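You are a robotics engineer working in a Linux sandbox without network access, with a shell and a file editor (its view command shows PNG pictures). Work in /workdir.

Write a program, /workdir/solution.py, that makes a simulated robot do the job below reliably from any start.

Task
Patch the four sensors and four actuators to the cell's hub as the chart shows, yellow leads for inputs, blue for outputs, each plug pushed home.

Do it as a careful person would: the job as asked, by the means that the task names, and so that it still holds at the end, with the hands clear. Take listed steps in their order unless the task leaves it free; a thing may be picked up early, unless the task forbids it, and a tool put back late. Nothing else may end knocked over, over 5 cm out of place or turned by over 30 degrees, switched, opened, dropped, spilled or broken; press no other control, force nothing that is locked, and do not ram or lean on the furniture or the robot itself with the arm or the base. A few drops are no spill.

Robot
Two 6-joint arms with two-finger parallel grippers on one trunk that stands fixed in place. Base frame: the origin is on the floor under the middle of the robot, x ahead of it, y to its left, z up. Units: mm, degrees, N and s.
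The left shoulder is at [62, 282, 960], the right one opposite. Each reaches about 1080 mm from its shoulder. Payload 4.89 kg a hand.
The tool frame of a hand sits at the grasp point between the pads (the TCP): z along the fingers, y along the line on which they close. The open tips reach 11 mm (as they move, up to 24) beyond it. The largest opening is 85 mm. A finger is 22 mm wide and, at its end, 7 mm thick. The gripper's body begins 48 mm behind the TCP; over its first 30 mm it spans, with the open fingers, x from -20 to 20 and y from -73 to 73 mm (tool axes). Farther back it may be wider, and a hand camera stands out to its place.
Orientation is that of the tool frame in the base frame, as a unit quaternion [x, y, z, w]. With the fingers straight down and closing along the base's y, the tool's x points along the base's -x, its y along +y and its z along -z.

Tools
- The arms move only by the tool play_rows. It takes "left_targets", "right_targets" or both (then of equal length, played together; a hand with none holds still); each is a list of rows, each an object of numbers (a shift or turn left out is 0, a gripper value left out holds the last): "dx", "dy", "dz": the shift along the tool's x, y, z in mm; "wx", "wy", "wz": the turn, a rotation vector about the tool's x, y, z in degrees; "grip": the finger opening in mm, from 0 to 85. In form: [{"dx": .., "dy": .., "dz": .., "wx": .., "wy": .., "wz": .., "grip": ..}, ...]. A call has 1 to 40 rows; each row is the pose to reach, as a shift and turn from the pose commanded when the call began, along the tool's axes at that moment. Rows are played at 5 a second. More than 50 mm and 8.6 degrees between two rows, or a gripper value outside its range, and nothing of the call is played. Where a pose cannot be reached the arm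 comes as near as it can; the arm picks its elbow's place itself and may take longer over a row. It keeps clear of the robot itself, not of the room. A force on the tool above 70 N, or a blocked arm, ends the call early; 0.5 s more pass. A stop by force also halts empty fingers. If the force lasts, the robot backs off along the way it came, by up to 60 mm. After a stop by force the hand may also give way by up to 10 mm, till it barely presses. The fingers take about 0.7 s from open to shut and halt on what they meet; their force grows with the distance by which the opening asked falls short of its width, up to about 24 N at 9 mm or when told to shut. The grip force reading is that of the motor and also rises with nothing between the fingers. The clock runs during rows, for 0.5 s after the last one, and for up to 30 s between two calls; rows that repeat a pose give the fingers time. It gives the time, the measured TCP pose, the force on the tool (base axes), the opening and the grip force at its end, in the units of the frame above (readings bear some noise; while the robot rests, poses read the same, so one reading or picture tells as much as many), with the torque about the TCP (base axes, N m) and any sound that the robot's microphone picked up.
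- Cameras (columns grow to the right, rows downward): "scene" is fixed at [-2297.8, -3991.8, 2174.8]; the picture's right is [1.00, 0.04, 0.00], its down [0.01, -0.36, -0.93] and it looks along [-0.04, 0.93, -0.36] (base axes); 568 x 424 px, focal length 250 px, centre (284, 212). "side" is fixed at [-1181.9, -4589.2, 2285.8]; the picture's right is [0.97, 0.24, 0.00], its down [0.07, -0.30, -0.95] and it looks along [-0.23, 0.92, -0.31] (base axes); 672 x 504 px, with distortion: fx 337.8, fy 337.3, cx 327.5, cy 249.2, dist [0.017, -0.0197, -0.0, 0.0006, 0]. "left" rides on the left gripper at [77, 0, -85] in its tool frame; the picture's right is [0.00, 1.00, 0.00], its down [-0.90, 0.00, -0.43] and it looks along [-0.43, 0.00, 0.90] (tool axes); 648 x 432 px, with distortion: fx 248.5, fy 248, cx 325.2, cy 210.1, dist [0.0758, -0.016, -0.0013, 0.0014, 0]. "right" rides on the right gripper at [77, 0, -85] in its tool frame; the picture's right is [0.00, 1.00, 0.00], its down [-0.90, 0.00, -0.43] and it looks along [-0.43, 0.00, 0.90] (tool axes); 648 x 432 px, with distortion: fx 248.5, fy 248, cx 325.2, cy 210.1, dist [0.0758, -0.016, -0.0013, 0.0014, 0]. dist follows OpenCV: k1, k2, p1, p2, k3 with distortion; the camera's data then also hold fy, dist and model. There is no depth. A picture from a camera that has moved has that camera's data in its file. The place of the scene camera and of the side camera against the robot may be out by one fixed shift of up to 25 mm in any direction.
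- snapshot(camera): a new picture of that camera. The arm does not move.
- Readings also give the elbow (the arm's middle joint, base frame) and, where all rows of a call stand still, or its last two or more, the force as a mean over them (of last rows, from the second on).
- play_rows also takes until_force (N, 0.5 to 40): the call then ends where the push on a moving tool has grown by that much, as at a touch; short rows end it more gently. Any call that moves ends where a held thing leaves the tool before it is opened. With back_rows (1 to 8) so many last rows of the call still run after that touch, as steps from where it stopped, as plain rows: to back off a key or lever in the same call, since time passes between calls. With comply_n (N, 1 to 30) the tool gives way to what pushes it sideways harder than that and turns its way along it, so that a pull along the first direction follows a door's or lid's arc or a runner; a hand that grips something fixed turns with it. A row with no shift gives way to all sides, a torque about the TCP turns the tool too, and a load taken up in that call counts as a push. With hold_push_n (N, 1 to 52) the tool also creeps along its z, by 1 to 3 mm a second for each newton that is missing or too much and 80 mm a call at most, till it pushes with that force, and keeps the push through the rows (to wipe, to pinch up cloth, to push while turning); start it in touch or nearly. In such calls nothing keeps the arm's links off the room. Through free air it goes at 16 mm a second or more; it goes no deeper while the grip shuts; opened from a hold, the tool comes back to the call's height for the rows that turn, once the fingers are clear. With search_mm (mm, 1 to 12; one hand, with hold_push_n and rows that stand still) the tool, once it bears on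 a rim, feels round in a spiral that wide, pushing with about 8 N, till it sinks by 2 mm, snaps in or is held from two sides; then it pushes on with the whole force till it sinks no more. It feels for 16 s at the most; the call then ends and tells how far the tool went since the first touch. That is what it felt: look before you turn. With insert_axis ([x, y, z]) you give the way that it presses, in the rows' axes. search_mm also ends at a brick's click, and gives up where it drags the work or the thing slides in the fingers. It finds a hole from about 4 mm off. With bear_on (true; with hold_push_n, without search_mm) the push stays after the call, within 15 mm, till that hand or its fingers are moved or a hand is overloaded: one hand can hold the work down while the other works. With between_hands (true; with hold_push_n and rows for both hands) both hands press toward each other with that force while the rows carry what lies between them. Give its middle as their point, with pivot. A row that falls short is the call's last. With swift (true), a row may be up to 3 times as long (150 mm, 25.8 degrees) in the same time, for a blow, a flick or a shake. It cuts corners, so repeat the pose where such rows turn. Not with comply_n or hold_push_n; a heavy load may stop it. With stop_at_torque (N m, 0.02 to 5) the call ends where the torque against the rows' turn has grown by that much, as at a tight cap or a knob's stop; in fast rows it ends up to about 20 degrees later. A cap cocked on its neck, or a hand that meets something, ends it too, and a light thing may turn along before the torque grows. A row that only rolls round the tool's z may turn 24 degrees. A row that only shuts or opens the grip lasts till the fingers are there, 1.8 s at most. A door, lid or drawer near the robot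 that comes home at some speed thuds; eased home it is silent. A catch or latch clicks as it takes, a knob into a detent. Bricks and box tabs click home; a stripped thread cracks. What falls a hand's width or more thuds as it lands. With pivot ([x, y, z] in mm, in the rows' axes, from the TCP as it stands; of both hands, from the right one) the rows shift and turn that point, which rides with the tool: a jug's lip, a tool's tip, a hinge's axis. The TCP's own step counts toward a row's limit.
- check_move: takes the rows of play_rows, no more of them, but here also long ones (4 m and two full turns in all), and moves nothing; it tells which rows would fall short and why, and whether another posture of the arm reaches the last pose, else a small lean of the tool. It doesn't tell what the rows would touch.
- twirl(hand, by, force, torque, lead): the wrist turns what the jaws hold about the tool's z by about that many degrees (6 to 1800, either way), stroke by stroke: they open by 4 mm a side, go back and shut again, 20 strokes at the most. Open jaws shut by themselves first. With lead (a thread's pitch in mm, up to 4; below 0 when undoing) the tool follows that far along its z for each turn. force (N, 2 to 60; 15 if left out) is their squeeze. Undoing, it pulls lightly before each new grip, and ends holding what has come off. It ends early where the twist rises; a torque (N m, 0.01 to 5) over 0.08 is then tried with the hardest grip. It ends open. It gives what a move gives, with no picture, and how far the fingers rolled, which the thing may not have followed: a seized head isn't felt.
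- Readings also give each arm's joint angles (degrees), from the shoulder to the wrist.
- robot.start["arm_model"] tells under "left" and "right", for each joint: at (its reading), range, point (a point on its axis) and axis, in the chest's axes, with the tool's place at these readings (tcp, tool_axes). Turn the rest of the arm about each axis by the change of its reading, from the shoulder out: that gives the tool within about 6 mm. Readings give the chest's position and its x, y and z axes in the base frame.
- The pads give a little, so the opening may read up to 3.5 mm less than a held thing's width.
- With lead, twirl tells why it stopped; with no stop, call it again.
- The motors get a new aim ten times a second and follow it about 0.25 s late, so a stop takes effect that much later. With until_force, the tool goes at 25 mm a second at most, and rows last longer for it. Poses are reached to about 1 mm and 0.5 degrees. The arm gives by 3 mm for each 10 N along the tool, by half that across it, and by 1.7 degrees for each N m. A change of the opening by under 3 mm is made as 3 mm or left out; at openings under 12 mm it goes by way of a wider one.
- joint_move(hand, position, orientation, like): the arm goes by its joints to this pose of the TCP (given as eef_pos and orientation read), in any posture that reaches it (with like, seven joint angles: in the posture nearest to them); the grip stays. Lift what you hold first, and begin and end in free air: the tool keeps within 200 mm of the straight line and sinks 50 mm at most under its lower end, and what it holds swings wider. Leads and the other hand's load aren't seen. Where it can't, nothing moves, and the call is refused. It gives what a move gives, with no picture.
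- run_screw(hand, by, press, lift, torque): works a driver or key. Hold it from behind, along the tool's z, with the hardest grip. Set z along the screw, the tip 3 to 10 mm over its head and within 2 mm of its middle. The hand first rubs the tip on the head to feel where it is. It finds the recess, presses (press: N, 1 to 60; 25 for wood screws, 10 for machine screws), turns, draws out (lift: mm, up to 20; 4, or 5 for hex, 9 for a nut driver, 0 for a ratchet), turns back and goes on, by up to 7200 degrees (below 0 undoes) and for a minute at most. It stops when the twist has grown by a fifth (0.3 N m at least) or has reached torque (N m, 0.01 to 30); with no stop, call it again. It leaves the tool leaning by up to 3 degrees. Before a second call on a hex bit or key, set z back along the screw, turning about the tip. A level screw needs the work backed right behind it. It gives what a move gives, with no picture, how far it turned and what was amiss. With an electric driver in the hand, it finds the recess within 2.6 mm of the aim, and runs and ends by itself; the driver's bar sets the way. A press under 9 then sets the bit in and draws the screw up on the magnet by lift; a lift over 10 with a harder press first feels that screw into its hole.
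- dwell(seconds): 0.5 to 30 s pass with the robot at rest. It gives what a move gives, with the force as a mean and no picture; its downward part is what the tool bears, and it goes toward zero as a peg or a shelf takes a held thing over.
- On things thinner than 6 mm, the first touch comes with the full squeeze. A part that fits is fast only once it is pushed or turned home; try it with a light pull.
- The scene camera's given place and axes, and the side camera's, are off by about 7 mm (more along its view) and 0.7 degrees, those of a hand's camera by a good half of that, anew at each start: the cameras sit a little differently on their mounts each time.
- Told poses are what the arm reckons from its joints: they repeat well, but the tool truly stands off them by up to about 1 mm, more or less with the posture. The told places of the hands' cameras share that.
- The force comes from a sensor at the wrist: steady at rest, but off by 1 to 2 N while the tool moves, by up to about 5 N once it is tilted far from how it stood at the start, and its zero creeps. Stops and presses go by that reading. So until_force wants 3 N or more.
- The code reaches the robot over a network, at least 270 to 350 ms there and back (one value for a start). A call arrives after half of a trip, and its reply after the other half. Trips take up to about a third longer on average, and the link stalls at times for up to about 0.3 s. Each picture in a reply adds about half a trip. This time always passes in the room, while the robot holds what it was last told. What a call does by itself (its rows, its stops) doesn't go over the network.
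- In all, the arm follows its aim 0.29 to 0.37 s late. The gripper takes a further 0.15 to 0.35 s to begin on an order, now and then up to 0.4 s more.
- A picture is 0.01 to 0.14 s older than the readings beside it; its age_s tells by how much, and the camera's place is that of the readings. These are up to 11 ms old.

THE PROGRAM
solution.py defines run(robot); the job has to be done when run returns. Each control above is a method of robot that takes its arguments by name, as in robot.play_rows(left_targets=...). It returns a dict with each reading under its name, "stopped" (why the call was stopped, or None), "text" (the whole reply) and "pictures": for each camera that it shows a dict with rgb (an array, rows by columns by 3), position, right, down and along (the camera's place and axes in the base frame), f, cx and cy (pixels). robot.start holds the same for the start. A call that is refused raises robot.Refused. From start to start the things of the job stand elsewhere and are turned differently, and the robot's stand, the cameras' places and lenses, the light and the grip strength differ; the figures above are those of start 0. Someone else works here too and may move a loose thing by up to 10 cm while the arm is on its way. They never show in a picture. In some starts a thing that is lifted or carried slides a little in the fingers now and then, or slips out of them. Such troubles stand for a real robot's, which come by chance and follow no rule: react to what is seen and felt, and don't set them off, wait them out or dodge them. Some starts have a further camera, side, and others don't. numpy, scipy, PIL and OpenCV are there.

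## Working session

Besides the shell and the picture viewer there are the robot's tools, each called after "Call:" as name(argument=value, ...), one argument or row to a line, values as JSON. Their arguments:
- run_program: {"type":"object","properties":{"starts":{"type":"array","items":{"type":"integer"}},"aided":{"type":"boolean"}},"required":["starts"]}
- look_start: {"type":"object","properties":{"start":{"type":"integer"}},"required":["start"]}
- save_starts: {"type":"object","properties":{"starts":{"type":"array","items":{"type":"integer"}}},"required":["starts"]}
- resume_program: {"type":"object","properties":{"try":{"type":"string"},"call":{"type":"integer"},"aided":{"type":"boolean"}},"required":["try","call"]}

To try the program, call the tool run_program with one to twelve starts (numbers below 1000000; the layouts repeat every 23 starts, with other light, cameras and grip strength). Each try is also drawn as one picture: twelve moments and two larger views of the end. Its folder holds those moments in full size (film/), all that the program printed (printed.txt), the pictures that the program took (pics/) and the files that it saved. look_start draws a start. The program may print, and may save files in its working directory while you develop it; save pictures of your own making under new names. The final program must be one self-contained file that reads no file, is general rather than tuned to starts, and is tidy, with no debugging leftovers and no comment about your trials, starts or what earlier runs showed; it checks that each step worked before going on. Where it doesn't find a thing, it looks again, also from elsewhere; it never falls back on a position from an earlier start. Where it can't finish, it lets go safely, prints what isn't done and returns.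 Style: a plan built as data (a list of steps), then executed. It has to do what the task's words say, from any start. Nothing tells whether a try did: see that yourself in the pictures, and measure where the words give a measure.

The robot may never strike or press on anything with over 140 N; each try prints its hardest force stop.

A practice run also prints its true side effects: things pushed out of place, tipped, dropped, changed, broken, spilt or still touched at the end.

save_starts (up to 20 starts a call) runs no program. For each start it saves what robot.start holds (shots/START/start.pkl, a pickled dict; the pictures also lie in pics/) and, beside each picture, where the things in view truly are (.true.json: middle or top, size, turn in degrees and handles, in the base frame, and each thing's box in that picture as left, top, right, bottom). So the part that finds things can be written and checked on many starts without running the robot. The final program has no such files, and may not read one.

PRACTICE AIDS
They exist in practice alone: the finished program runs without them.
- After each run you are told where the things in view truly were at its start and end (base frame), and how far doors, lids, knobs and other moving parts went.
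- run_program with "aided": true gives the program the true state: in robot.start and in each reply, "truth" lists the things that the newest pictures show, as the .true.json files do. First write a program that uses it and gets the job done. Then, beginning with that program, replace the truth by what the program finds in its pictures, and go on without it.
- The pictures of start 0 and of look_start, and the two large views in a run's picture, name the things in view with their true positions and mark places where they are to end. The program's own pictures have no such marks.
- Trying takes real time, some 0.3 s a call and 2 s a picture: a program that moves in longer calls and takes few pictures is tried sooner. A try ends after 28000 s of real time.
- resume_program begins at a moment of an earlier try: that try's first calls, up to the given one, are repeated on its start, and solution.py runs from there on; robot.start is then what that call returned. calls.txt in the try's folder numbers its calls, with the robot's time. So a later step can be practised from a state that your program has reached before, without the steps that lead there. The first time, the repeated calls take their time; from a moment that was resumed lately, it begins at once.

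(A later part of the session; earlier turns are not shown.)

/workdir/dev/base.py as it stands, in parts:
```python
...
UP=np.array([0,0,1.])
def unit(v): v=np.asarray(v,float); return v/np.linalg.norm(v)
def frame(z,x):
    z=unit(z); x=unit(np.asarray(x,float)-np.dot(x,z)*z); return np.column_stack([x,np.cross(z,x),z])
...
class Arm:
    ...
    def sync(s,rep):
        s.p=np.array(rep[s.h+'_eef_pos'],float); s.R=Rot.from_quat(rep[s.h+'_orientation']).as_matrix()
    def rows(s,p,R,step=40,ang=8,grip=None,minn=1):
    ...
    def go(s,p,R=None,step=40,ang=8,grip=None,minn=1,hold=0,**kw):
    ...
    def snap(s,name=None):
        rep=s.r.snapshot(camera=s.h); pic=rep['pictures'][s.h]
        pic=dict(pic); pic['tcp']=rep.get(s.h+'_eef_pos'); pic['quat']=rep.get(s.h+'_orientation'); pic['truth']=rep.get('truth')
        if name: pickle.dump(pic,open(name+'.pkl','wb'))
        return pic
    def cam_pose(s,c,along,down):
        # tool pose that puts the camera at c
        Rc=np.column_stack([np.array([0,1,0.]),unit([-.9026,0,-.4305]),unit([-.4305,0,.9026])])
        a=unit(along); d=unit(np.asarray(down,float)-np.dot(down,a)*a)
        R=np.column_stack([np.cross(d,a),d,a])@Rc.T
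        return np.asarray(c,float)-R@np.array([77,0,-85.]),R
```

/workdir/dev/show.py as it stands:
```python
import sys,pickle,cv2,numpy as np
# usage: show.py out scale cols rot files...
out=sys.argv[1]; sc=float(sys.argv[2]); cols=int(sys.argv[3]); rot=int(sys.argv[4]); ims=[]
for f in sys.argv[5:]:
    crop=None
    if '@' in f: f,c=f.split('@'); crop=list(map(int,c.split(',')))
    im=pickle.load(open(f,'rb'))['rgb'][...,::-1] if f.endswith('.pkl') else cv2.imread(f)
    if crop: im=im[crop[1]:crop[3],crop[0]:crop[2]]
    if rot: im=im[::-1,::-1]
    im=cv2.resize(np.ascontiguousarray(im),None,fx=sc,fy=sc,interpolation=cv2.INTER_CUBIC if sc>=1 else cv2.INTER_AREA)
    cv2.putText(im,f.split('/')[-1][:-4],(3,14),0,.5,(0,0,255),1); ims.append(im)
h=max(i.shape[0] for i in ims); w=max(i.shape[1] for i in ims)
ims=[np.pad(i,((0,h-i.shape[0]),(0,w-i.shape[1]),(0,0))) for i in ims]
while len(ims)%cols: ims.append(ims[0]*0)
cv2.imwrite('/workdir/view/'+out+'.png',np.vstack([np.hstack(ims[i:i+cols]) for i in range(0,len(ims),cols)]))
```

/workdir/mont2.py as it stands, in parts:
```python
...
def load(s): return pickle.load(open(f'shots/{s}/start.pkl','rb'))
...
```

View /workdir/view/v.png

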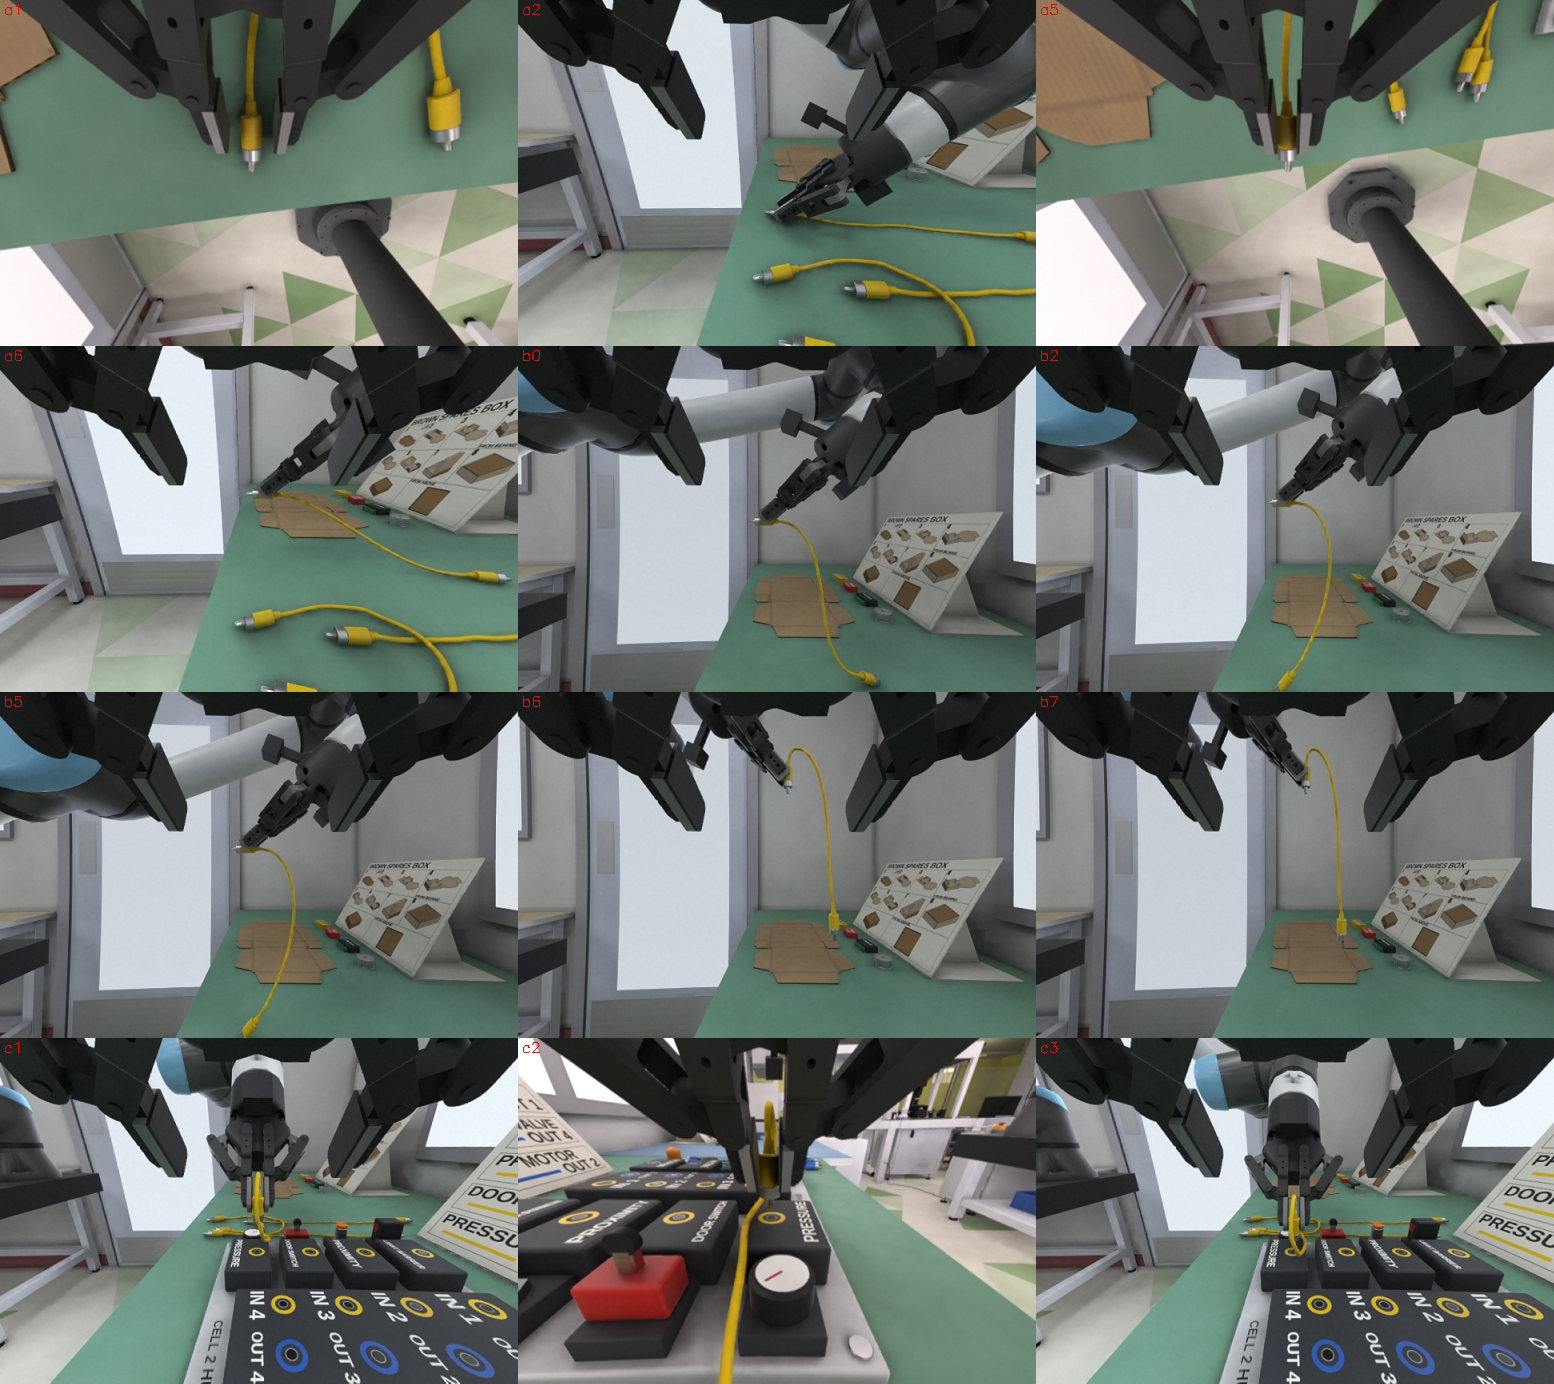

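```bash
cd /workdir; tail -4 runs/005_start0/calls.txt; cat > dev/e4.py <<'E'
def brief(rep,h):
    print([l for l in rep['text'].split('\n') if not any(l.startswith(k) for k in ('chest','right_','left_elbow','left_joint','left_orient','right joints','left joints'))], [(t['centre'],t['tilt']) for t in rep.get('truth',{}).get('things',[]) if t['name']=='yellow plug' and t['tilt']<45] if isinstance(rep.get('truth'),dict) else [(t['centre'],t['tilt'],t.get('foot_top_z')) for t in rep.get('truth',[]) if t['name']=='yellow plug' and t['tilt']<45])
def run(robot):
    L=Arm(robot,'left'); R=Arm(robot,'right')
    for i in range(12):
        rep=L.go(L.p-[0,0,2],step=1,hold=3); brief(rep,'left')
        if i in(3,6,9,11): L.snap(f'a{i}'); R.snap(f'b{i}')
        if rep['left_contact_force'][2]>32: break
    L.snap('c0'); R.snap('c1')
    L.go(L.p,grip=26,hold=4); brief(L.last,'left')
    L.go(L.p-L.R[:,2]*60,step=10); L.snap('c2'); R.snap('c3'); brief(robot.snapshot(camera='right'),'left')
E
cat dev/base.py dev/e4.py > solution.py
```

```text
36 53.4 s snapshot
37 55.1 s play_rows
38 55.4 s snapshot
39 55.9 s snapshot
```

Call:
resume_program(
  try="005_start0",
  call=37,
  aided=true,
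)

```text
start 0: the program ran to its end; ended at 92 s after 27 calls; force stops 0; side effects: none; picture: runs/006_start0/film.png
truly, at the start (base frame, mm): yellow lead middle [809.0, 137.0, 743.0]; yellow plug middle [652.0, 137.0, 746.0], turned -89.0 degrees; yellow lead middle [880.0, 202.0, 743.0]; yellow plug middle [723.0, 197.0, 746.0], turned -91.0 degrees; yellow plug middle [1036.0, 207.0, 746.0], turned -91.0 degrees; yellow lead middle [735.0, 188.0, 745.0]; yellow plug middle [641.0, 213.0, 747.0], turned -75.0 degrees; yellow plug middle [665.0, 150.0, 746.0], turned 78.0 degrees; yellow lead middle [802.0, 302.0, 743.0]; yellow plug middle [647.0, 328.0, 746.0], turned -99.0 degrees; yellow plug middle [957.0, 279.0, 746.0], turned -99.0 degrees; blue lead middle [799.0, -318.0, 743.0]; blue plug middle [643.0, -323.0, 746.0], turned -88.0 degrees; blue plug middle [956.0, -314.0, 746.0], turned -88.0 degrees; blue lead middle [793.0, -350.0, 743.0]; blue plug middle [636.0, -355.0, 746.0], turned -88.0 degrees
truly, at the end (base frame, mm): yellow lead middle [809.0, 136.0, 743.0]; yellow plug middle [652.0, 136.0, 746.0], turned -89.0 degrees; yellow lead middle [880.0, 203.0, 743.0]; yellow plug middle [723.0, 198.0, 746.0], turned -88.0 degrees; yellow plug middle [1036.0, 207.0, 747.0], turned -91.0 degrees; yellow lead middle [735.0, 189.0, 745.0]; yellow plug middle [641.0, 213.0, 747.0], turned -75.0 degrees; yellow plug middle [665.0, 150.0, 746.0], turned 80.0 degrees; yellow lead middle [737.0, 40.0, 788.0]; yellow plug middle [729.0, 14.0, 791.0], turned 169.0 degrees; yellow plug middle [738.0, 171.0, 748.0], turned -174.0 degrees; blue lead middle [799.0, -318.0, 743.0]; blue lead middle [788.0, -392.0, 743.0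]; blue plug middle [944.0, -387.0, 746.0], turned -88.0 degrees; blue lead middle [802.0, -447.0, 743.0]; blue plug middle [958.0, -431.0, 746.0], turned -84.0 degrees
truly, parts that move: brown spares box lid flap turns from 90 (shut) to 0 (open) degrees: 0 at the start, 0 to 0 on the way, 0 at the end
t_force: [-5.3, -1.2, 12.0]', 'left_mean force: [-5.33, -1.89, 12.25]', 'left_torque: [0.04, 0.21, -0.08]', 'left_grip_width: 12.9', 'left_grip_force: 24.2'] [([729.0, 14.0, 796.0], 2, [773.0, 819.0])]
left go [729.4  32.9 811. ] -> [729.1  33.2 812.4] stop None F [-5.6, -3.0, 15.1] w 12.9 t 75.2 q [8.0, 46.7, 0.0, 86.1, 139.2, 49.9, -79.8] [] 2.4
['time_s: 75.2', 'left_eef_pos: [729.1, 33.2, 812.4]', 'left_contact_force: [-5.6, -3.0, 15.1]', 'left_mean force: [-5.73, -2.9, 14.89]', 'left_torque: [-0.07, 0.22, -0.07]', 'left_grip_width: 12.9', 'left_grip_force: 23.7'] [([729.0, 15.0, 796.0], 2, [773.0, 819.0])]
left go [729.4  32.9 809. ] -> [729.   33.1 812. ] stop None F [-4.8, -1.3, 16.7] w 12.9 t 77.3 q [8.0, 46.7, 0.0, 86.2, 139.5, 50.0, -79.7] [] 2.3
['time_s: 77.3', 'left_eef_pos: [729.0, 33.1, 812.0]', 'left_contact_force: [-4.8, -1.3, 16.7]', 'left_mean force: [-4.75, -1.32, 16.75]', 'left_torque: [-0.06, 0.16, -0.04]', 'left_grip_width: 12.9', 'left_grip_force: 23.6'] [([729.0, 14.0, 795.0], 2, [772.0, 818.0])]
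left go [729.4  32.9 807. ] -> [729.4  32.9 808.4] stop None F [-6.4, -2.8, 14.1] w 12.9 t 80.5 q [8.0, 47.1, 0.0, 86.1, 139.6, 50.0, -79.8] [] 2.1
['time_s: 80.5', 'left_eef_pos: [729.4, 32.9, 808.4]', 'left_contact_force: [-6.4, -2.8, 14.1]', 'left_mean force: [-6.3, -2.54, 14.14]', 'left_torque: [-0.04, 0.12, -0.05]', 'left_grip_width: 12.9', 'left_grip_force: 23.6', 'heard: snap'] [([729.0, 14.0, 791.0], 2, [768.0, 814.0])]
left go [729.4  32.9 805. ] -> [729.4  33.  808.3] stop None F [-7.5, -2.4, 18.4] w 12.9 t 82.6 q [8.0, 47.1, 0.0, 86.1, 139.7, 49.8, -79.9] [] 2.7
['time_s: 82.6', 'left_eef_pos: [729.4, 33.0, 808.3]', 'left_contact_force: [-7.5, -2.4, 18.4]', 'left_mean force: [-7.44, -2.48, 18.32]', 'left_torque: [-0.12, 0.14, -0.07]', 'left_grip_width: 12.9', 'left_grip_force: 23.4'] [([729.0, 14.0, 791.0], 2, [768.0, 814.0])]
left go [729.4  32.9 805. ] -> [729.3  33.  808.3] stop None F [-0.3, -0.5, 2.1] w 26.0 t 87.8 q [8.0, 47.1, 0.0, 86.3, 139.8, 49.8, -79.9] [] 4.5
['time_s: 87.8', 'left_eef_pos: [729.3, 33.0, 808.3]', 'left_contact_force: [-0.3, -0.5, 2.1]', 'left_mean force: [-0.52, -0.56, 2.09]', 'left_torque: [0.25, -0.04, 0.05]', 'left_grip_width: 26.0', 'left_grip_force: 0.0'] [([729.0, 14.0, 791.0], 2, [768.0, 814.0])]
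left go [729.7  71.8 850.7] -> [729.6  71.8 846.8] stop None F [0.0, -0.9, 1.4] w 26.0 t 90.1 q [5.0, 41.9, 0.0, 87.8, 133.5, 50.3, -83.8] [] 2.6
['taken'] [([729.0, 14.0, 791.0], 2, [768.0, 814.0])]
```

```bash
cd /workdir/runs/006_start0; grep -E "^\['time" printed.txt | sed -E "s/'left_contact_force[^']*', //; s/'left_torque[^']*', //; s/left_//g" | cut -c1-220; python3 ../../dev/show.py v 2.5 3 1 a3.pkl@220,110,430,280 b3.pkl@220,110,430,280 c0.pkl@220,110,430,280 c1.pkl@220,110,430,280 c2.pkl@220,60,430,280 c3.pkl@220,110,430,280
```

```text
['time_s: 57.1', 'eef_pos: [729.7, 32.6, 822.7]', 'mean force: [-0.58, -0.77, 1.22]', 'grip_width: 12.9', 'grip_force: 23.6'] [([730.0, 15.0, 805.0], 1, [783.0, 828.0])]
['time_s: 59.0', 'eef_pos: [729.6, 32.7, 820.9]', 'mean force: [-0.35, -0.38, 1.34]', 'grip_width: 12.9', 'grip_force: 24.1'] [([730.0, 15.0, 804.0], 1, [781.0, 827.0])]
['time_s: 61.0', 'eef_pos: [729.6, 32.9, 818.6]', 'mean force: [-0.46, -0.71, 1.17]', 'grip_width: 12.9', 'grip_force: 23.8'] [([730.0, 15.0, 802.0], 1, [779.0, 825.0])]
['time_s: 63.0', 'eef_pos: [729.3, 32.4, 817.3]', 'mean force: [-2.22, -1.46, 3.97]', 'grip_width: 12.9', 'grip_force: 23.9'] [([729.0, 14.0, 801.0], 1, [778.0, 823.0])]
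['time_s: 65.9', 'eef_pos: [729.5, 32.7, 817.0]', 'mean force: [-3.63, -2.9, 6.45]', 'grip_width: 12.9', 'grip_force: 24.2'] [([729.0, 14.0, 800.0], 2, [777.0, 823.0])]
['time_s: 67.9', 'eef_pos: [729.2, 32.7, 815.4]', 'mean force: [-3.02, -1.14, 7.0]', 'grip_width: 12.9', 'grip_force: 24.0'] [([729.0, 14.0, 798.0], 1, [775.0, 821.0])]
['time_s: 69.9', 'eef_pos: [729.4, 32.9, 815.0]', 'mean force: [-5.41, -2.65, 10.5]', 'grip_width: 12.9', 'grip_force: 23.1'] [([729.0, 14.0, 798.0], 2, [775.0, 821.0])]
['time_s: 73.0', 'eef_pos: [729.4, 32.7, 813.1]', 'mean force: [-5.33, -1.89, 12.25]', 'grip_width: 12.9', 'grip_force: 24.2'] [([729.0, 14.0, 796.0], 2, [773.0, 819.0])]
['time_s: 75.2', 'eef_pos: [729.1, 33.2, 812.4]', 'mean force: [-5.73, -2.9, 14.89]', 'grip_width: 12.9', 'grip_force: 23.7'] [([729.0, 15.0, 796.0], 2, [773.0, 819.0])]
['time_s: 77.3', 'eef_pos: [729.0, 33.1, 812.0]', 'mean force: [-4.75, -1.32, 16.75]', 'grip_width: 12.9', 'grip_force: 23.6'] [([729.0, 14.0, 795.0], 2, [772.0, 818.0])]
['time_s: 80.5', 'eef_pos: [729.4, 32.9, 808.4]', 'mean force: [-6.3, -2.54, 14.14]', 'grip_width: 12.9', 'grip_force: 23.6', 'heard: snap'] [([729.0, 14.0, 791.0], 2, [768.0, 814.0])]
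['time_s: 82.6', 'eef_pos: [729.4, 33.0, 808.3]', 'mean force: [-7.44, -2.48, 18.32]', 'grip_width: 12.9', 'grip_force: 23.4'] [([729.0, 14.0, 791.0], 2, [768.0, 814.0])]
['time_s: 87.8', 'eef_pos: [729.3, 33.0, 808.3]', 'mean force: [-0.52, -0.56, 2.09]', 'grip_width: 26.0', 'grip_force: 0.0'] [([729.0, 14.0, 791.0], 2, [768.0, 814.0])]
```

View /workdir/view/v.png

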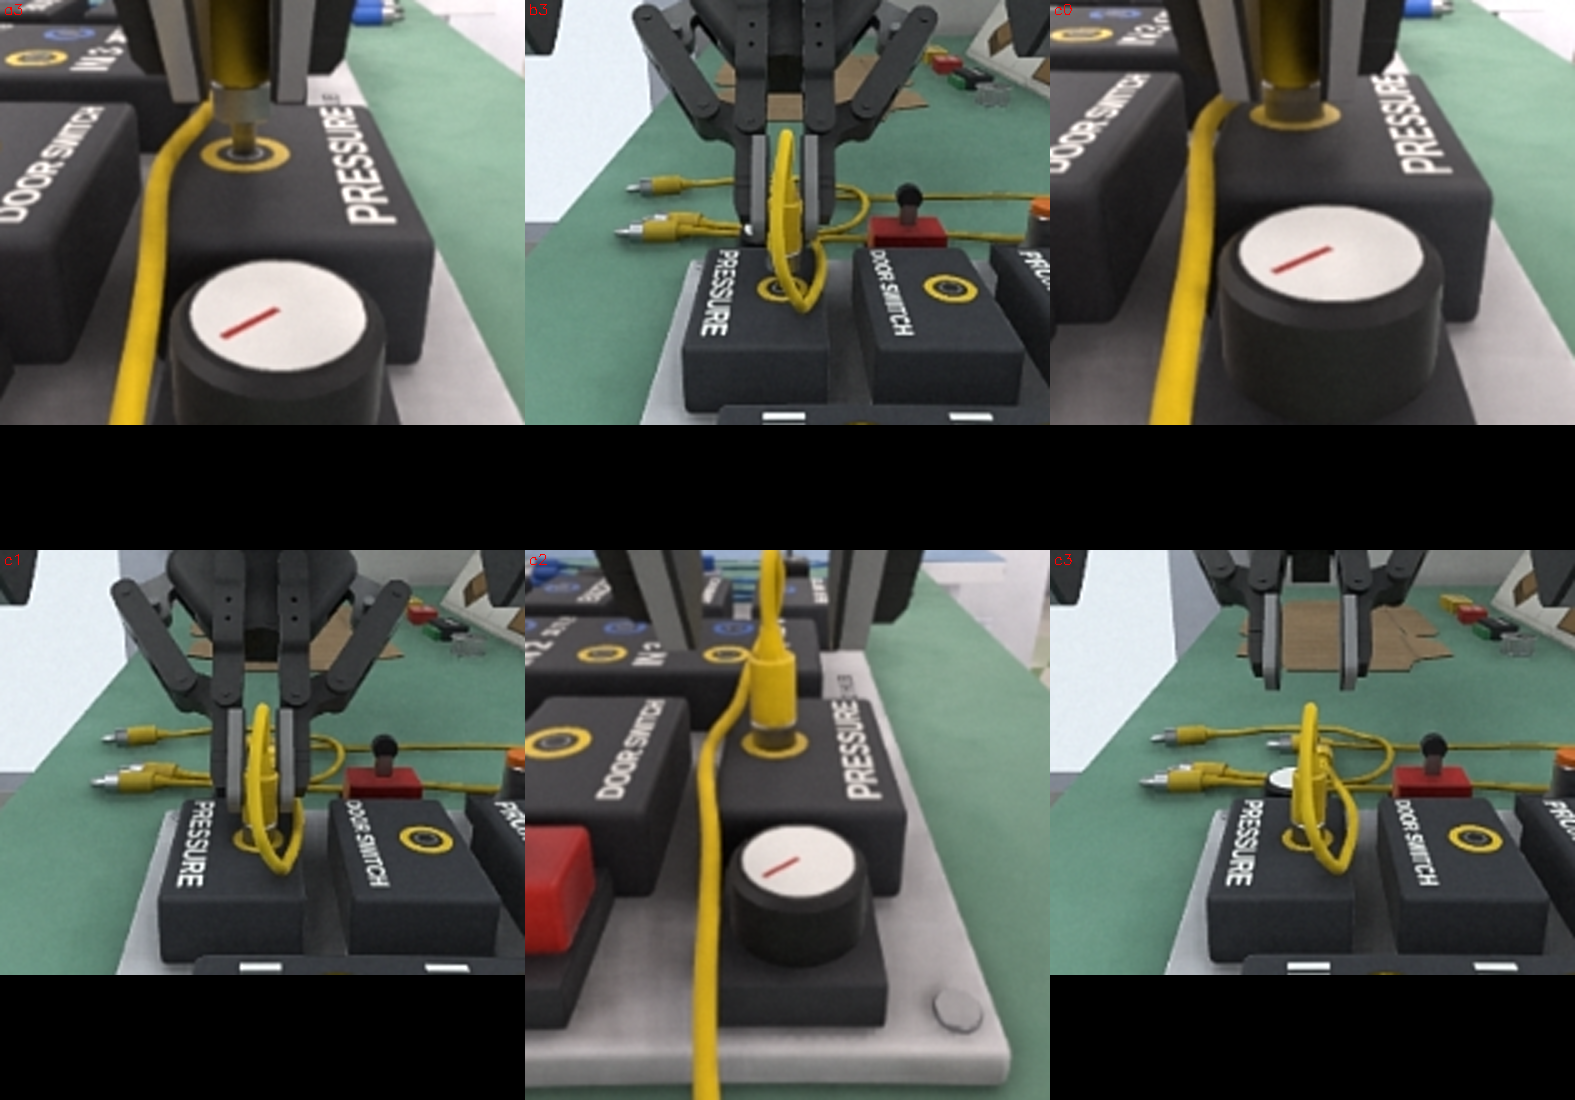

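```bash
cd /workdir/dev; cat > kin.py <<'E'
import numpy as np
from scipy.spatial.transform import Rotation as Rot
class Kin:
    def __init__(s,start,hand):
        m=start['arm_model'][hand]; k=[0,1,3,4,5,6]
        o=np.array(start['chest position']); C=np.array(start['chest axes']).T
        s.q0=np.array(m['at'])[k]; s.lim=np.array(m['range'])[k]
        s.pt=np.array(m['point'])[k]@C.T+o; ax=np.array(m['axis'])[k]@C.T; s.ax=ax/np.linalg.norm(ax,axis=1,keepdims=True)
        s.tcp=C@m['tcp']+o; s.R0=Rot.from_matrix(C@np.array(m['tool_axes']).T).as_matrix()
    def fk(s,q):
        Rs=Rot.from_rotvec(s.ax*np.radians(q-s.q0)[:,None]).as_matrix()
        R=np.eye(3); t=np.zeros(3); pts=[]; axs=[]
        for i in range(6):
            pts.append(R@s.pt[i]+t); axs.append(R@s.ax[i])
            t=t+R@(s.pt[i]-Rs[i]@s.pt[i]); R=R@Rs[i]
        return R@s.tcp+t,R@s.R0,np.array(pts),np.array(axs)
    def ik(s,p,R,q,n=25):
        q=np.array(q,float)
        for _ in range(n):
            p1,R1,pts,axs=s.fk(q)
            e=np.r_[(p-p1)/300,Rot.from_matrix(R@R1.T).as_rotvec()]
            if e@e<1e-6: return q
            J=np.vstack([np.cross(axs,p1-pts).T/300,axs.T])
            dq=np.degrees(np.linalg.solve(J.T@J+1e-4*np.eye(6),J.T@e))
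            q=np.clip(q+dq/max(1,abs(dq).max()/25),s.lim[:,0],s.lim[:,1])
        return None
E
python3 - <<'E'
from kin import *; import pickle
exec(open('base.py').read())
st=pickle.load(open('../shots/0/start.pkl','rb')); K=Kin(st,'left')
G=np.array([-3,0,14.])
def lean(az,l=35):
    d=np.array([np.cos(np.radians(az)),np.sin(np.radians(az)),0]); l=np.radians(l)
    return frame(-np.cos(l)*UP-np.sin(l)*d,d)
q0=np.array([5,40,70,110,90,0.])
for name,J in [('OUT1 worst',[915,-125,798]),('OUT1 up',[915,-125,900]),('OUT1 mid',[907,-20,798]),('OUT4',[750,-125,798]),('LB worst',[930,0,798]),('LB up',[930,0,900]),('PR',[730,214,798]),('hang',[600,0,880]),('hold',[620,60,1100])]:
    print(name)
    for az in [60,90,105,120,135,150,165,180,200,220]:
        R=lean(az); q=K.ik(np.array(J)-R@G,R,q0+[0,0,0,0,0,az-180],60)
        print('  ',az,None if q is None else q.round().astype(int),end='')
    print()
E
```

```text
OUT1 worst
   60 None   90 None   105 [ 18  80  19 120  61 -52]   120 [ 19  75  32 135  68 -35]   135 [ 22  73  37 143  77 -20]   150 [ 24  73  38 145  87  -5]   165 [ 27  74  35 143  97  10]   180 [ 29  78  26 135 106  24]   200 None   220 None
OUT1 up
   60 None   90 None   105 [ 18  77  10 108  61 -52]   120 [ 19  69  28 125  68 -35]   135 [ 22  67  35 134  77 -20]   150 [ 24  66  36 137  87  -5]   165 [ 27  68  32 134  97  10]   180 [ 29  73  22 126 106  24]   200 None   220 None
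OUT1 mid
   60 None   90 [ 10  73  31 111  56 -77]   105 [ 11  67  45 129  59 -59]   120 [ 13  64  53 143  65 -42]   135 [ 15  63  57 152  73 -25]   150 [ 17  63  59 156  83 -10]   165 [ 20  63  58 156  93   4]   180 [ 23  65  53 151 103  19]   200 [ 26  69  43 138 114  40]   220 [ 28  78  22 115 122  63]
OUT4
   60 [  20   66   42  100   56 -103]   90 [ 20  57  66 136  57 -66]   105 [ 22  55  72 150  63 -48]   120 [ 24  54  76 160  70 -31]   135 [ 26  54  78 165  79 -15]   150 [ 29  54  77 167  90   0]   165 [ 32  55  75 164 100  14]   180 [ 35  57  70 157 109  30]   200 [ 38  60  60 141 119  52]   220 [ 39  66  46 119 124  77]
LB worst
   60 None   90 [  9  77  21 105  55 -79]   105 [ 10  70  39 125  59 -61]   120 [ 11  67  48 140  64 -43]   135 [ 13  65  53 149  72 -27]   150 [ 16  64  55 154  82 -12]   165 [ 18  65  54 154  92   3]   180 [ 21  67  50 150 102  17]   200 [ 24  71  39 137 113  38]   220 [ 26  81  16 113 122  61]
LB up
   60 None   90 [  9  75  10  92  55 -79]   105 [ 10  64  35 116  59 -61]   120 [ 11  60  46 130  64 -43]   135 [ 13  58  51 140  72 -27]   150 [ 16  57  54 145  82 -12]   165 [ 18  58  53 145  92   3]   180 [ 21  60  48 141 102  17]   200 [ 24  65  37 128 113  38]   220 None
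PR
   60 [  -4   47   75  100   62 -130]   90 [ -7  40  93 129  55 -98]   105 [ -7  39 101 145  55 -80]   120 [ -6  38 107 160  59 -61]   135 [ -3  38 110 173  65 -43]   150 [  0  38 113 182  73 -26]   165 [  4  38 113 186  83  -9]   180 [  8  39 111 185  94   6]   200 [ 13  40 107 178 108  28]   220 [ 16  42 100 163 119  51]
hang
   60 [  14   34   88  111   57 -109]   90 [ 14  28 104 142  56 -73]   105 [ 15  27 110 156  60 -55]   120 [ 18  26 113 167  67 -37]   135 [ 21  27 115 174  77 -20]   150 [ 26  27 114 177  87  -4]   165 [ 30  28 112 175  98  12]   180 [ 34  30 109 168 108  29]   200 [ 37  32 101 154 119  52]   220 [ 39  35  92 134 124  77]
hold
   60 [   9   24   68   78   58 -116]   90 [  8  13  88 106  55 -81]   105 [  9  10  95 120  58 -62]   120 [ 11   7 100 132  64 -43]   135 [ 14   6 102 140  73 -26]   150 [ 19   6 103 144  83  -9]   165 [ 23   8 102 144  95   7]   180 [ 27  10  99 140 105  23]   200 [ 31  14  91 129 117  46]   220 [ 34  19  81 112 123  70]
```

```bash
cd /workdir; cat > dev/e5.py <<'E'
G=np.array([-3,0,14.])
def lean(az,l=35):
    d=np.array([np.cos(np.radians(az)),np.sin(np.radians(az)),0]); l=np.radians(l)
    return frame(-np.cos(l)*UP-np.sin(l)*d,d)
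def mv(a,g,R=None,**k):
    R=a.R if R is None else R
    a.sync(a.last) if False else None
    return a.go(np.asarray(g,float)-R@G,R,**k)
def both(robot,L,pl,Rl,R,pr,Rr,step=25):
    n=max(len(L.rows(pl-Rl@G,Rl,step)),len(R.rows(pr-Rr@G,Rr,step)))
    rep=robot.play_rows(**{L.h+'_targets':L.rows(pl-Rl@G,Rl,step,minn=n),R.h+'_targets':R.rows(pr-Rr@G,Rr,step,minn=n)})
    for a,p,M in((L,pl,Rl),(R,pr,Rr)):
        a.p=pl*0+p-M@G; a.R=M; a.last=rep
        if np.linalg.norm(a.p-rep[a.h+'_eef_pos'])>4: print('SHORT',rep['text']); a.sync(rep)
    print('both',rep['stopped'])
def gp(a): return a.p+a.R@G
def plugs(a,col):
    t=a.r.snapshot(camera=a.h)['truth']
    return [x for x in t if x['name']==col+' plug']
def catch(B,near,az,col):
    R=lean(az); d=unit(R[:,0]*[1,1,0])
    mv(B,near+d*110+[0,0,40],R,grip=44)
    ps=plugs(B,col); t=min(ps,key=lambda t:np.linalg.norm(np.array(t['centre'])-near)); print('hanging',t,near)
    g=np.array(t['centre'])+[0,0,7]
    mv(B,g+d*40,step=25); t=min(plugs(B,col),key=lambda t:np.linalg.norm(np.array(t['centre'])-g)); print(t)
    g=np.array(t['centre'])+[0,0,7]
    mv(B,g,step=15); B.go(B.p,grip=0,hold=3)
    t=min(plugs(B,col),key=lambda t:np.linalg.norm(np.array(t['centre'])-g)); print('held',t,gp(B))
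    B.off=B.R.T@(np.array(t['centre'])-gp(B))
def insert(a,J,col):
    off=a.R@a.off
    mv(a,J+[0,0,32]-off,step=15); t=min(plugs(a,col),key=lambda t:np.linalg.norm(np.array(t['centre'])-J-[0,0,32])); print('over',t,J)
    mv(a,gp(a)+J+[0,0,25]-t['centre'])
    rep=a.r.play_rows(**{a.h+'_targets':[{'dx':0}]*6},hold_push_n=24,search_mm=5,insert_axis=list(a.R.T@-UP))
    print('INSERT',[l for l in rep['text'].split('\n') if not l.startswith(('left_','right_','chest'))],rep[a.h+'_contact_force'],[ (t['centre'],t['tilt']) for t in rep['truth'] if 'plug' in t['name'] and np.linalg.norm(np.array(t['centre'])-J)<40])
    a.sync(rep); a.go(a.p,grip=24,hold=2)
    a.go(a.p-a.R[:,2]*30,step=15); a.go(a.p-a.R[:,2]*30+[0,0,100],step=30)
def run(robot):
    L=Arm(robot,'left'); R=Arm(robot,'right')
    Z=778.
    dev={1:[(923,14),(859,14.3),(795,14.6),(729.6,14.6)],-1:[(923,-194),(858.7,-194),(794.4,-194),(729.3,-194)]}
    hub={1:[(906.9,-69.7),(854.8,-69.7),(803.3,-69.7),(751.3,-69.7)],-1:[(906.7,-110.3),(854.7,-110.3),(803,-110.3),(751,-110.2)]}
    jobs=[(1,2,0,(647,328),(-310,49)),(-1,1,0,(643,-323),(-313,-9)),(1,0,1,(641,213),(-.966,-.259)),(-1,3,1,(636,-355),(-313,-9)),(1,3,2,(723,197),(-313,-10)),(-1,0,2,(631,-400),(-313,-12)),(1,1,3,(652,137),(-313,6)),(-1,2,3,(646,-464),(-312,-33))]
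    for n,(s,di,hi,c,d) in enumerate(jobs):
        print('=== job',n)
        A,B=(L,R) if s>0 else (R,L); col='yellow' if s>0 else 'blue'
        mv(B,[550,-s*250,1050],lean(180+s*20))
        d=unit([*d,0]); M=frame(-UP,d); c=np.array([*c,746.])
        A.go([*c[:2],950],M,grip=26); ts=[t for t in plugs(A,col) if t['centre'][2]<756]
        t=min(ts,key=lambda t:np.linalg.norm(np.array(t['centre'])-c)); print(t); c=np.array(t['centre'])-4*d
        A.go([*c[:2],790],M); A.go([*c[:2],765],M,step=10); A.go(A.p,grip=0,hold=3)
        H=np.array([640,-90+s*250,1110.])
        mv(A,[c[0]+60,c[1],1000],step=25); mv(A,H,frame(-UP,[-1,s*.5,0]),step=25,hold=5)
        e=-A.R[:,0]
        azB=180+s*45
        catch(B,H+e*45-[0,0,295],azB,col)
        eB=-unit(B.R[:,0]*[1,1,0]); g=gp(B)
        m=(H+g)/2
        both(robot,A,np.array([H[0]+40,H[1]+s*60,970]),A.R,B,np.array([g[0],g[1]-s*110,970]),B.R)
        gB=np.array([670,H[1]-s*30,1050.]); 
        both(robot,A,gB+eB*70-[0,0,160],frame(-np.cos(.9)*UP+np.sin(.9)*np.array([1,0,0]),[-1,0,0]) if False else A.R,B,gB,B.R)
        A.go(A.p,grip=44,hold=3); A.go(A.p+[0,s*0,60]); A.snap(); mv(A,gp(A)+[0,s*120,0],lean(180-s*60))
        catch(A,gB+eB*50-[0,0,210],180-s*60,col)
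        Jd=np.array([*dev[s][di],Z]); Jh=np.array([*hub[s][hi],Z])
        g=gp(A); both(robot,A,g+[0,s*80,130],A.R,B,gB+[0,-s*20,-60],B.R)
        both(robot,A,Jd+[0,0,200],lean(180-s*65),B,Jh+[0,0,200],lean(180+s*20))
        both(robot,A,Jd+[0,0,70],A.R,B,Jh+[0,0,70],B.R)
        insert(A,Jd,col); insert(B,Jh,col)
        mv(A,[600,s*300,1050],lean(180-s*20))
        p,M=B.cam_pose([700,-90,1010],[.5,0,-1],[1,0,0]); B.go(p,M); B.snap(f'end{n}')
E
cat dev/base.py dev/e5.py > solution.py
```

```text
(no output)
```

Call:
run_program(
  starts=[0],
  aided=true,
)

```text
start 0: the program crashed; ended at 492 s after 243 calls; force stops 0; side effects: none; picture: runs/007_start0/film.png
truly, at the start (base frame, mm): yellow lead middle [809.0, 137.0, 743.0]; yellow plug middle [652.0, 137.0, 746.0], turned -89.0 degrees; yellow lead middle [880.0, 202.0, 743.0]; yellow plug middle [723.0, 197.0, 746.0], turned -91.0 degrees; yellow plug middle [1036.0, 207.0, 746.0], turned -91.0 degrees; yellow lead middle [735.0, 188.0, 745.0]; yellow plug middle [641.0, 213.0, 747.0], turned -75.0 degrees; yellow plug middle [665.0, 150.0, 746.0], turned 78.0 degrees; yellow lead middle [802.0, 302.0, 743.0]; yellow plug middle [647.0, 328.0, 746.0], turned -99.0 degrees; yellow plug middle [957.0, 279.0, 746.0], turned -99.0 degrees; blue lead middle [799.0, -318.0, 743.0]; blue plug middle [643.0, -323.0, 746.0], turned -88.0 degrees; blue plug middle [956.0, -314.0, 746.0], turned -88.0 degrees; blue lead middle [793.0, -350.0, 743.0]; blue plug middle [636.0, -355.0, 746.0], turned -88.0 degrees
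truly, at the end (base frame, mm): yellow lead middle [797.0, -4.0, 836.0]; yellow plug middle [729.0, 13.0, 792.0], turned 125.0 degrees; yellow plug middle [802.0, -70.0, 791.0], turned -157.0 degrees; yellow lead middle [909.0, -19.0, 869.0]; yellow plug middle [924.0, 12.0, 797.0], turned 171.0 degrees; yellow plug middle [855.0, -70.0, 792.0], turned 145.0 degrees; yellow lead middle [902.0, -7.0, 798.0]; yellow plug middle [791.0, 12.0, 785.0], turned 82.0 degrees; yellow plug middle [907.0, -69.0, 791.0], turned -129.0 degrees; blue lead middle [937.0, -165.0, 805.0]; blue plug middle [848.0, -215.0, 785.0], turned 111.0 degrees; blue plug middle [906.0, -110.0, 791.0], turned -55.0 degrees; blue lead middle [843.0, -167.0, 800.0]; blue plug middle [729.0, -180.0, 785.0], turned 103.0 degrees; blue plug middle [855.0, -110.0, 796.0], turned -53.0 degrees; blue lead middle [788.0, -392.0, 743.0]
truly, parts that move: brown spares box lid flap turns from 90 (shut) to 0 (open) degrees: 0 at the start, 0 to 0 on the way, 0 at the end; brown spares box right lid wing turns from 90 (shut) to 0 (open) degrees: 0 at the start, 0 to 0 on the way, 0 at the end; brown spares box lid turns from 90 (shut) to 0 (open) degrees: 0 at the start, 0 to 0 on the way, 0 at the end; brown spares box right back ear turns from 90 (shut) to 0 (open) degrees: 0 at the start, 0 to 0 on the way, 0 at the end
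 163.1, 59.5, -48.8] [] 1.7
left go [708.6  57.7 955.3] -> [709.4  57.7 954.9] stop None F [-0.7, -0.6, 1.0] w 23.7 t 469.0 q [8.8, 28.7, 0.0, 96.6, 148.3, 59.0, -50.4] [] 1.7
right go [793.4 -73.3 826.7] -> [793.5 -73.5 825.9] stop None F [3.7, -1.0, 0.0] w 12.9 t 470.6 q [14.9, 46.6, 0.0, 90.0, 171.5, 87.2, -4.2] [] 2.1
over {'name': 'yellow plug', 'centre': [804.0, -70.0, 811.0], 'size': [13.0, 13.0, 46.0], 'yaw': -157.0, 'tilt': 3, 'foot_top_z': [788.0, 834.0]} [803.3 -69.7 778. ]
right go [792.7 -73.  818.7] -> [792.6 -73.6 818.2] stop None F [4.6, -0.9, -0.1] w 12.9 t 472.2 q [15.0, 47.3, 0.0, 90.2, 172.4, 87.2, -4.2] [] 1.6
INSERT ['time_s: 476.5', "right joints allow a turn about the tool's z of: [180.0, -170.0]", 'the right tool went since the first touch: [-1.1, -0.6, -8.4]', 'heard: snap', 'stopped in row 6 (right hand): it sank and bears again, or is held from two sides; the commanded pose is now the measured one'] [5.1, -1.2, 4.1] [([802.0, -70.0, 791.0], 2)]
right go [791.3 -74.1 806.3] -> [791.7 -74.3 805.4] stop None F [3.8, -1.3, -1.0] w 23.7 t 478.5 q [14.8, 48.7, 0.0, 91.1, 176.0, 86.9, -4.2] [] 1.4
right go [774.6 -80.2 830.5] -> [775.3 -80.  829.7] stop None F [4.0, -0.5, -1.0] w 23.7 t 480.1 q [14.7, 44.7, 0.0, 94.6, 175.5, 86.8, -4.3] [] 1.1
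right go [758.  -86.2 954.7] -> [758.1 -86.3 954.2] stop None F [4.2, -0.6, -1.1] w 23.7 t 482.1 q [14.5, 31.3, 0.0, 95.2, 162.7, 86.7, -4.4] [] 1.5
left go [ 590.1  303.6 1059.7] -> [ 590.8  302.7 1059. ] stop None F [-1.2, -1.1, 1.0] w 23.7 t 484.6 q [-9.6, -7.0, 0.0, 123.9, 148.3, 73.2, -24.8] [] 1.7
right go [778.6 -90.  926.4] -> [778.9 -90.5 925.5] stop None F [0.7, -0.6, -0.2] w 23.7 t 486.9 q [14.9, 44.1, 0.0, 60.6, 105.7, 90.1, 15.1] [] 1.7
=== job 5
left go [ 540.1  253.6 1059.7] -> [ 540.9  253.6 1059.2] stop None F [-0.1, 0.0, 1.4] w 23.7 t 488.8 q [-2.6, -12.5, 0.0, 128.6, 149.1, 77.2, -18.7] [] 1.2
right go [ 631. -400.  950.] -> [ 631.7 -401.1  949.2] stop None F [0.4, 0.3, -0.5] w 26.9 t 491.6 q [-11.7, 14.6, 0.0, 102.8, 117.5, 89.7, -14.1] [] 1.7
Traceback (most recent call last):
  File "solution.py", line 92, in run
    t=min(ts,key=lambda t:np.linalg.norm(np.array(t['centre'])-c)); print(t); c=np.array(t['centre'])-4*d
ValueError: min() iterable argument is empty
```

```bash
cd /workdir/runs/007_start0; grep -E "^(===|INSERT|hanging|held|over|SHORT|.*out of reach|heard)" printed.txt | sed -E "s/'name': '[a-z ]*', //; s/'size': [^]]*\], //; s/, 'foot_top_z[^}]*//; s/\"(left|right) joints[^\"]*\", //; s/; the commanded pose is now the measured one//" | cut -c1-260; python3 ../../dev/show.py v .8 3 1 end0.pkl end1.pkl end2.pkl end3.pkl end4.pkl
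```

```text
=== job 0
hanging {'centre': [697.0, 134.0, 833.0], 'yaw': -111.0, 'tilt': 2} [680.24922359 139.8753882  815.        ]
held {'centre': [697.0, 134.0, 833.0], 'yaw': -111.0, 'tilt': 2} [697. 134. 840.]
hanging {'centre': [693.0, 159.0, 829.0], 'yaw': 100.0, 'tilt': 16} [705.35533906 165.35533906 840.        ]
held {'centre': [694.0, 159.0, 829.0], 'yaw': 109.0, 'tilt': 14} [693. 159. 836.]
over {'centre': [794.0, 14.0, 810.0], 'yaw': 104.0, 'tilt': 13} [795.   14.6 778. ]
INSERT ['time_s: 71.0', 'the left tool went since the first touch: [-0.7, -4.6, -3.1]', 'stopped in row 6 (left hand): it sank and bears again, or is held from two sides'] [-0.1, -0.9, 3.0] [([795.0, 10.0, 798.0], 12)]
over {'centre': [907.0, -70.0, 810.0], 'yaw': -136.0, 'tilt': 2} [906.9 -69.7 778. ]
INSERT ['time_s: 88.6', 'the right tool went since the first touch: [-1.5, -1.4, -8.3]', 'heard: snap', 'stopped in row 6 (right hand): it sank and bears again, or is held from two sides'] [1.1, -0.4, 2.9] [([905.0, -71.0, 791.0], 3)]
=== job 1
hanging {'centre': [700.0, -309.0, 833.0], 'yaw': -80.0, 'tilt': 4} [ 680.24922359 -319.8753882   815.        ]
held {'centre': [699.0, -309.0, 833.0], 'yaw': -80.0, 'tilt': 3} [ 699. -309.  840.]
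SHORT time_s: 133.9
left hand out of reach, approached as far as the arm can: row 6 (row 6: the arm would meet the other arm; short by 12.0 mm and 0.0 degrees)
hanging {'centre': [687.0, -338.0, 825.0], 'yaw': 82.0, 'tilt': 16} [ 705.35533906 -345.35533906  840.        ]
held {'centre': [688.0, -336.0, 824.0], 'yaw': 80.0, 'tilt': 14} [ 688. -337.  832.]
over {'centre': [858.0, -195.0, 810.0], 'yaw': 85.0, 'tilt': 13} [ 858.7 -194.   778. ]
INSERT ['time_s: 173.1', 'the right tool went since the first touch: [-0.2, 4.5, -3.3]', 'stopped in row 6 (right hand): it sank and bears again, or is held from two sides'] [2.4, 0.8, 0.9] [([860.0, -189.0, 798.0], 15)]
over {'centre': [908.0, -111.0, 812.0], 'yaw': -56.0, 'tilt': 3} [ 906.7 -110.3  778. ]
INSERT ['time_s: 185.8', 'the left tool went since the first touch: [-1.0, 0.3, -7.5]', 'heard: snap', 'stopped in row 6 (left hand): it sank and bears again, or is held from two sides'] [-2.7, 0.3, 4.8] [([906.0, -110.0, 791.0], 2)]
=== job 2
hanging {'centre': [693.0, 130.0, 834.0], 'yaw': 171.0, 'tilt': 3} [680.24922359 139.8753882  815.        ]
held {'centre': [695.0, 131.0, 834.0], 'yaw': 171.0, 'tilt': 2} [695. 131. 841.]
hanging {'centre': [701.0, 160.0, 824.0], 'yaw': 170.0, 'tilt': 13} [705.35533906 165.35533906 840.        ]
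held {'centre': [701.0, 160.0, 824.0], 'yaw': 176.0, 'tilt': 9} [701. 160. 831.]
over {'centre': [923.0, 14.0, 810.0], 'yaw': 171.0, 'tilt': 10} [923.  14. 778.]
INSERT ['time_s: 267.3', 'the left tool went since the first touch: [0.5, -2.7, -4.0]', 'stopped in row 6 (left hand): it sank and bears again, or is held from two sides'] [-0.7, 0.2, 4.2] [([924.0, 11.0, 797.0], 8)]
over {'centre': [854.0, -70.0, 810.0], 'yaw': 145.0, 'tilt': 4} [854.8 -69.7 778. ]
INSERT ['time_s: 280.1', 'the right tool went since the first touch: [-0.8, -0.3, -6.8]', 'heard: snap', 'stopped in row 6 (right hand): it sank and bears again, or is held from two sides'] [3.5, -1.3, 0.8] [([855.0, -70.0, 791.0], 3)]
=== job 3
hanging {'centre': [696.0, -311.0, 832.0], 'yaw': -72.0, 'tilt': 1} [ 680.24922359 -319.8753882   815.        ]
held {'centre': [696.0, -311.0, 832.0], 'yaw': -72.0, 'tilt': 1} [ 696. -311.  839.]
SHORT time_s: 323.7
left hand out of reach, approached as far as the arm can: row 6 (row 6: the arm would meet the other arm; short by 12.0 mm and 0.0 degrees)
hanging {'centre': [688.0, -336.0, 823.0], 'yaw': 79.0, 'tilt': 17} [ 705.35533906 -345.35533906  840.        ]
held {'centre': [689.0, -337.0, 823.0], 'yaw': 76.0, 'tilt': 15} [ 689. -336.  830.]
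over {'centre': [729.0, -194.0, 809.0], 'yaw': 80.0, 'tilt': 15} [ 729.3 -194.   778. ]
INSERT ['time_s: 360.9', 'the right tool went since the first touch: [0.4, 5.3, -3.2]', 'stopped in row 6 (right hand): it sank and bears again, or is held from two sides'] [1.7, 0.4, 2.6] [([731.0, -188.0, 798.0], 17)]
over {'centre': [854.0, -110.0, 810.0], 'yaw': -47.0, 'tilt': 0} [ 854.7 -110.3  778. ]
INSERT ['time_s: 387.2', 'the left tool went since the first touch: [0.6, -0.5, -3.1]'] [-8.3, 2.4, 11.3] [([855.0, -111.0, 796.0], 4)]
=== job 4
hanging {'centre': [701.0, 129.0, 834.0], 'yaw': -132.0, 'tilt': 3} [680.24922359 139.8753882  815.        ]
held {'centre': [701.0, 129.0, 834.0], 'yaw': -132.0, 'tilt': 3} [701. 129. 841.]
hanging {'centre': [685.0, 165.0, 829.0], 'yaw': 126.0, 'tilt': 16} [705.35533906 165.35533906 840.        ]
held {'centre': [687.0, 167.0, 829.0], 'yaw': 129.0, 'tilt': 15} [685. 165. 836.]
over {'centre': [728.0, 14.0, 810.0], 'yaw': 124.0, 'tilt': 15} [729.6  14.6 778. ]
INSERT ['time_s: 463.7', 'the left tool went since the first touch: [-1.2, -0.1, -9.7]', 'heard: snap', 'stopped in row 6 (left hand): it sank and bears again, or is held from two sides'] [-1.1, -0.6, 3.8] [([729.0, 13.0, 792.0], 4)]
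over {'centre': [804.0, -70.0, 811.0], 'yaw': -157.0, 'tilt': 3} [803.3 -69.7 778. ]
INSERT ['time_s: 476.5', 'the right tool went since the first touch: [-1.1, -0.6, -8.4]', 'heard: snap', 'stopped in row 6 (right hand): it sank and bears again, or is held from two sides'] [5.1, -1.2, 4.1] [([802.0, -70.0, 791.0], 2)]
=== job 5
```

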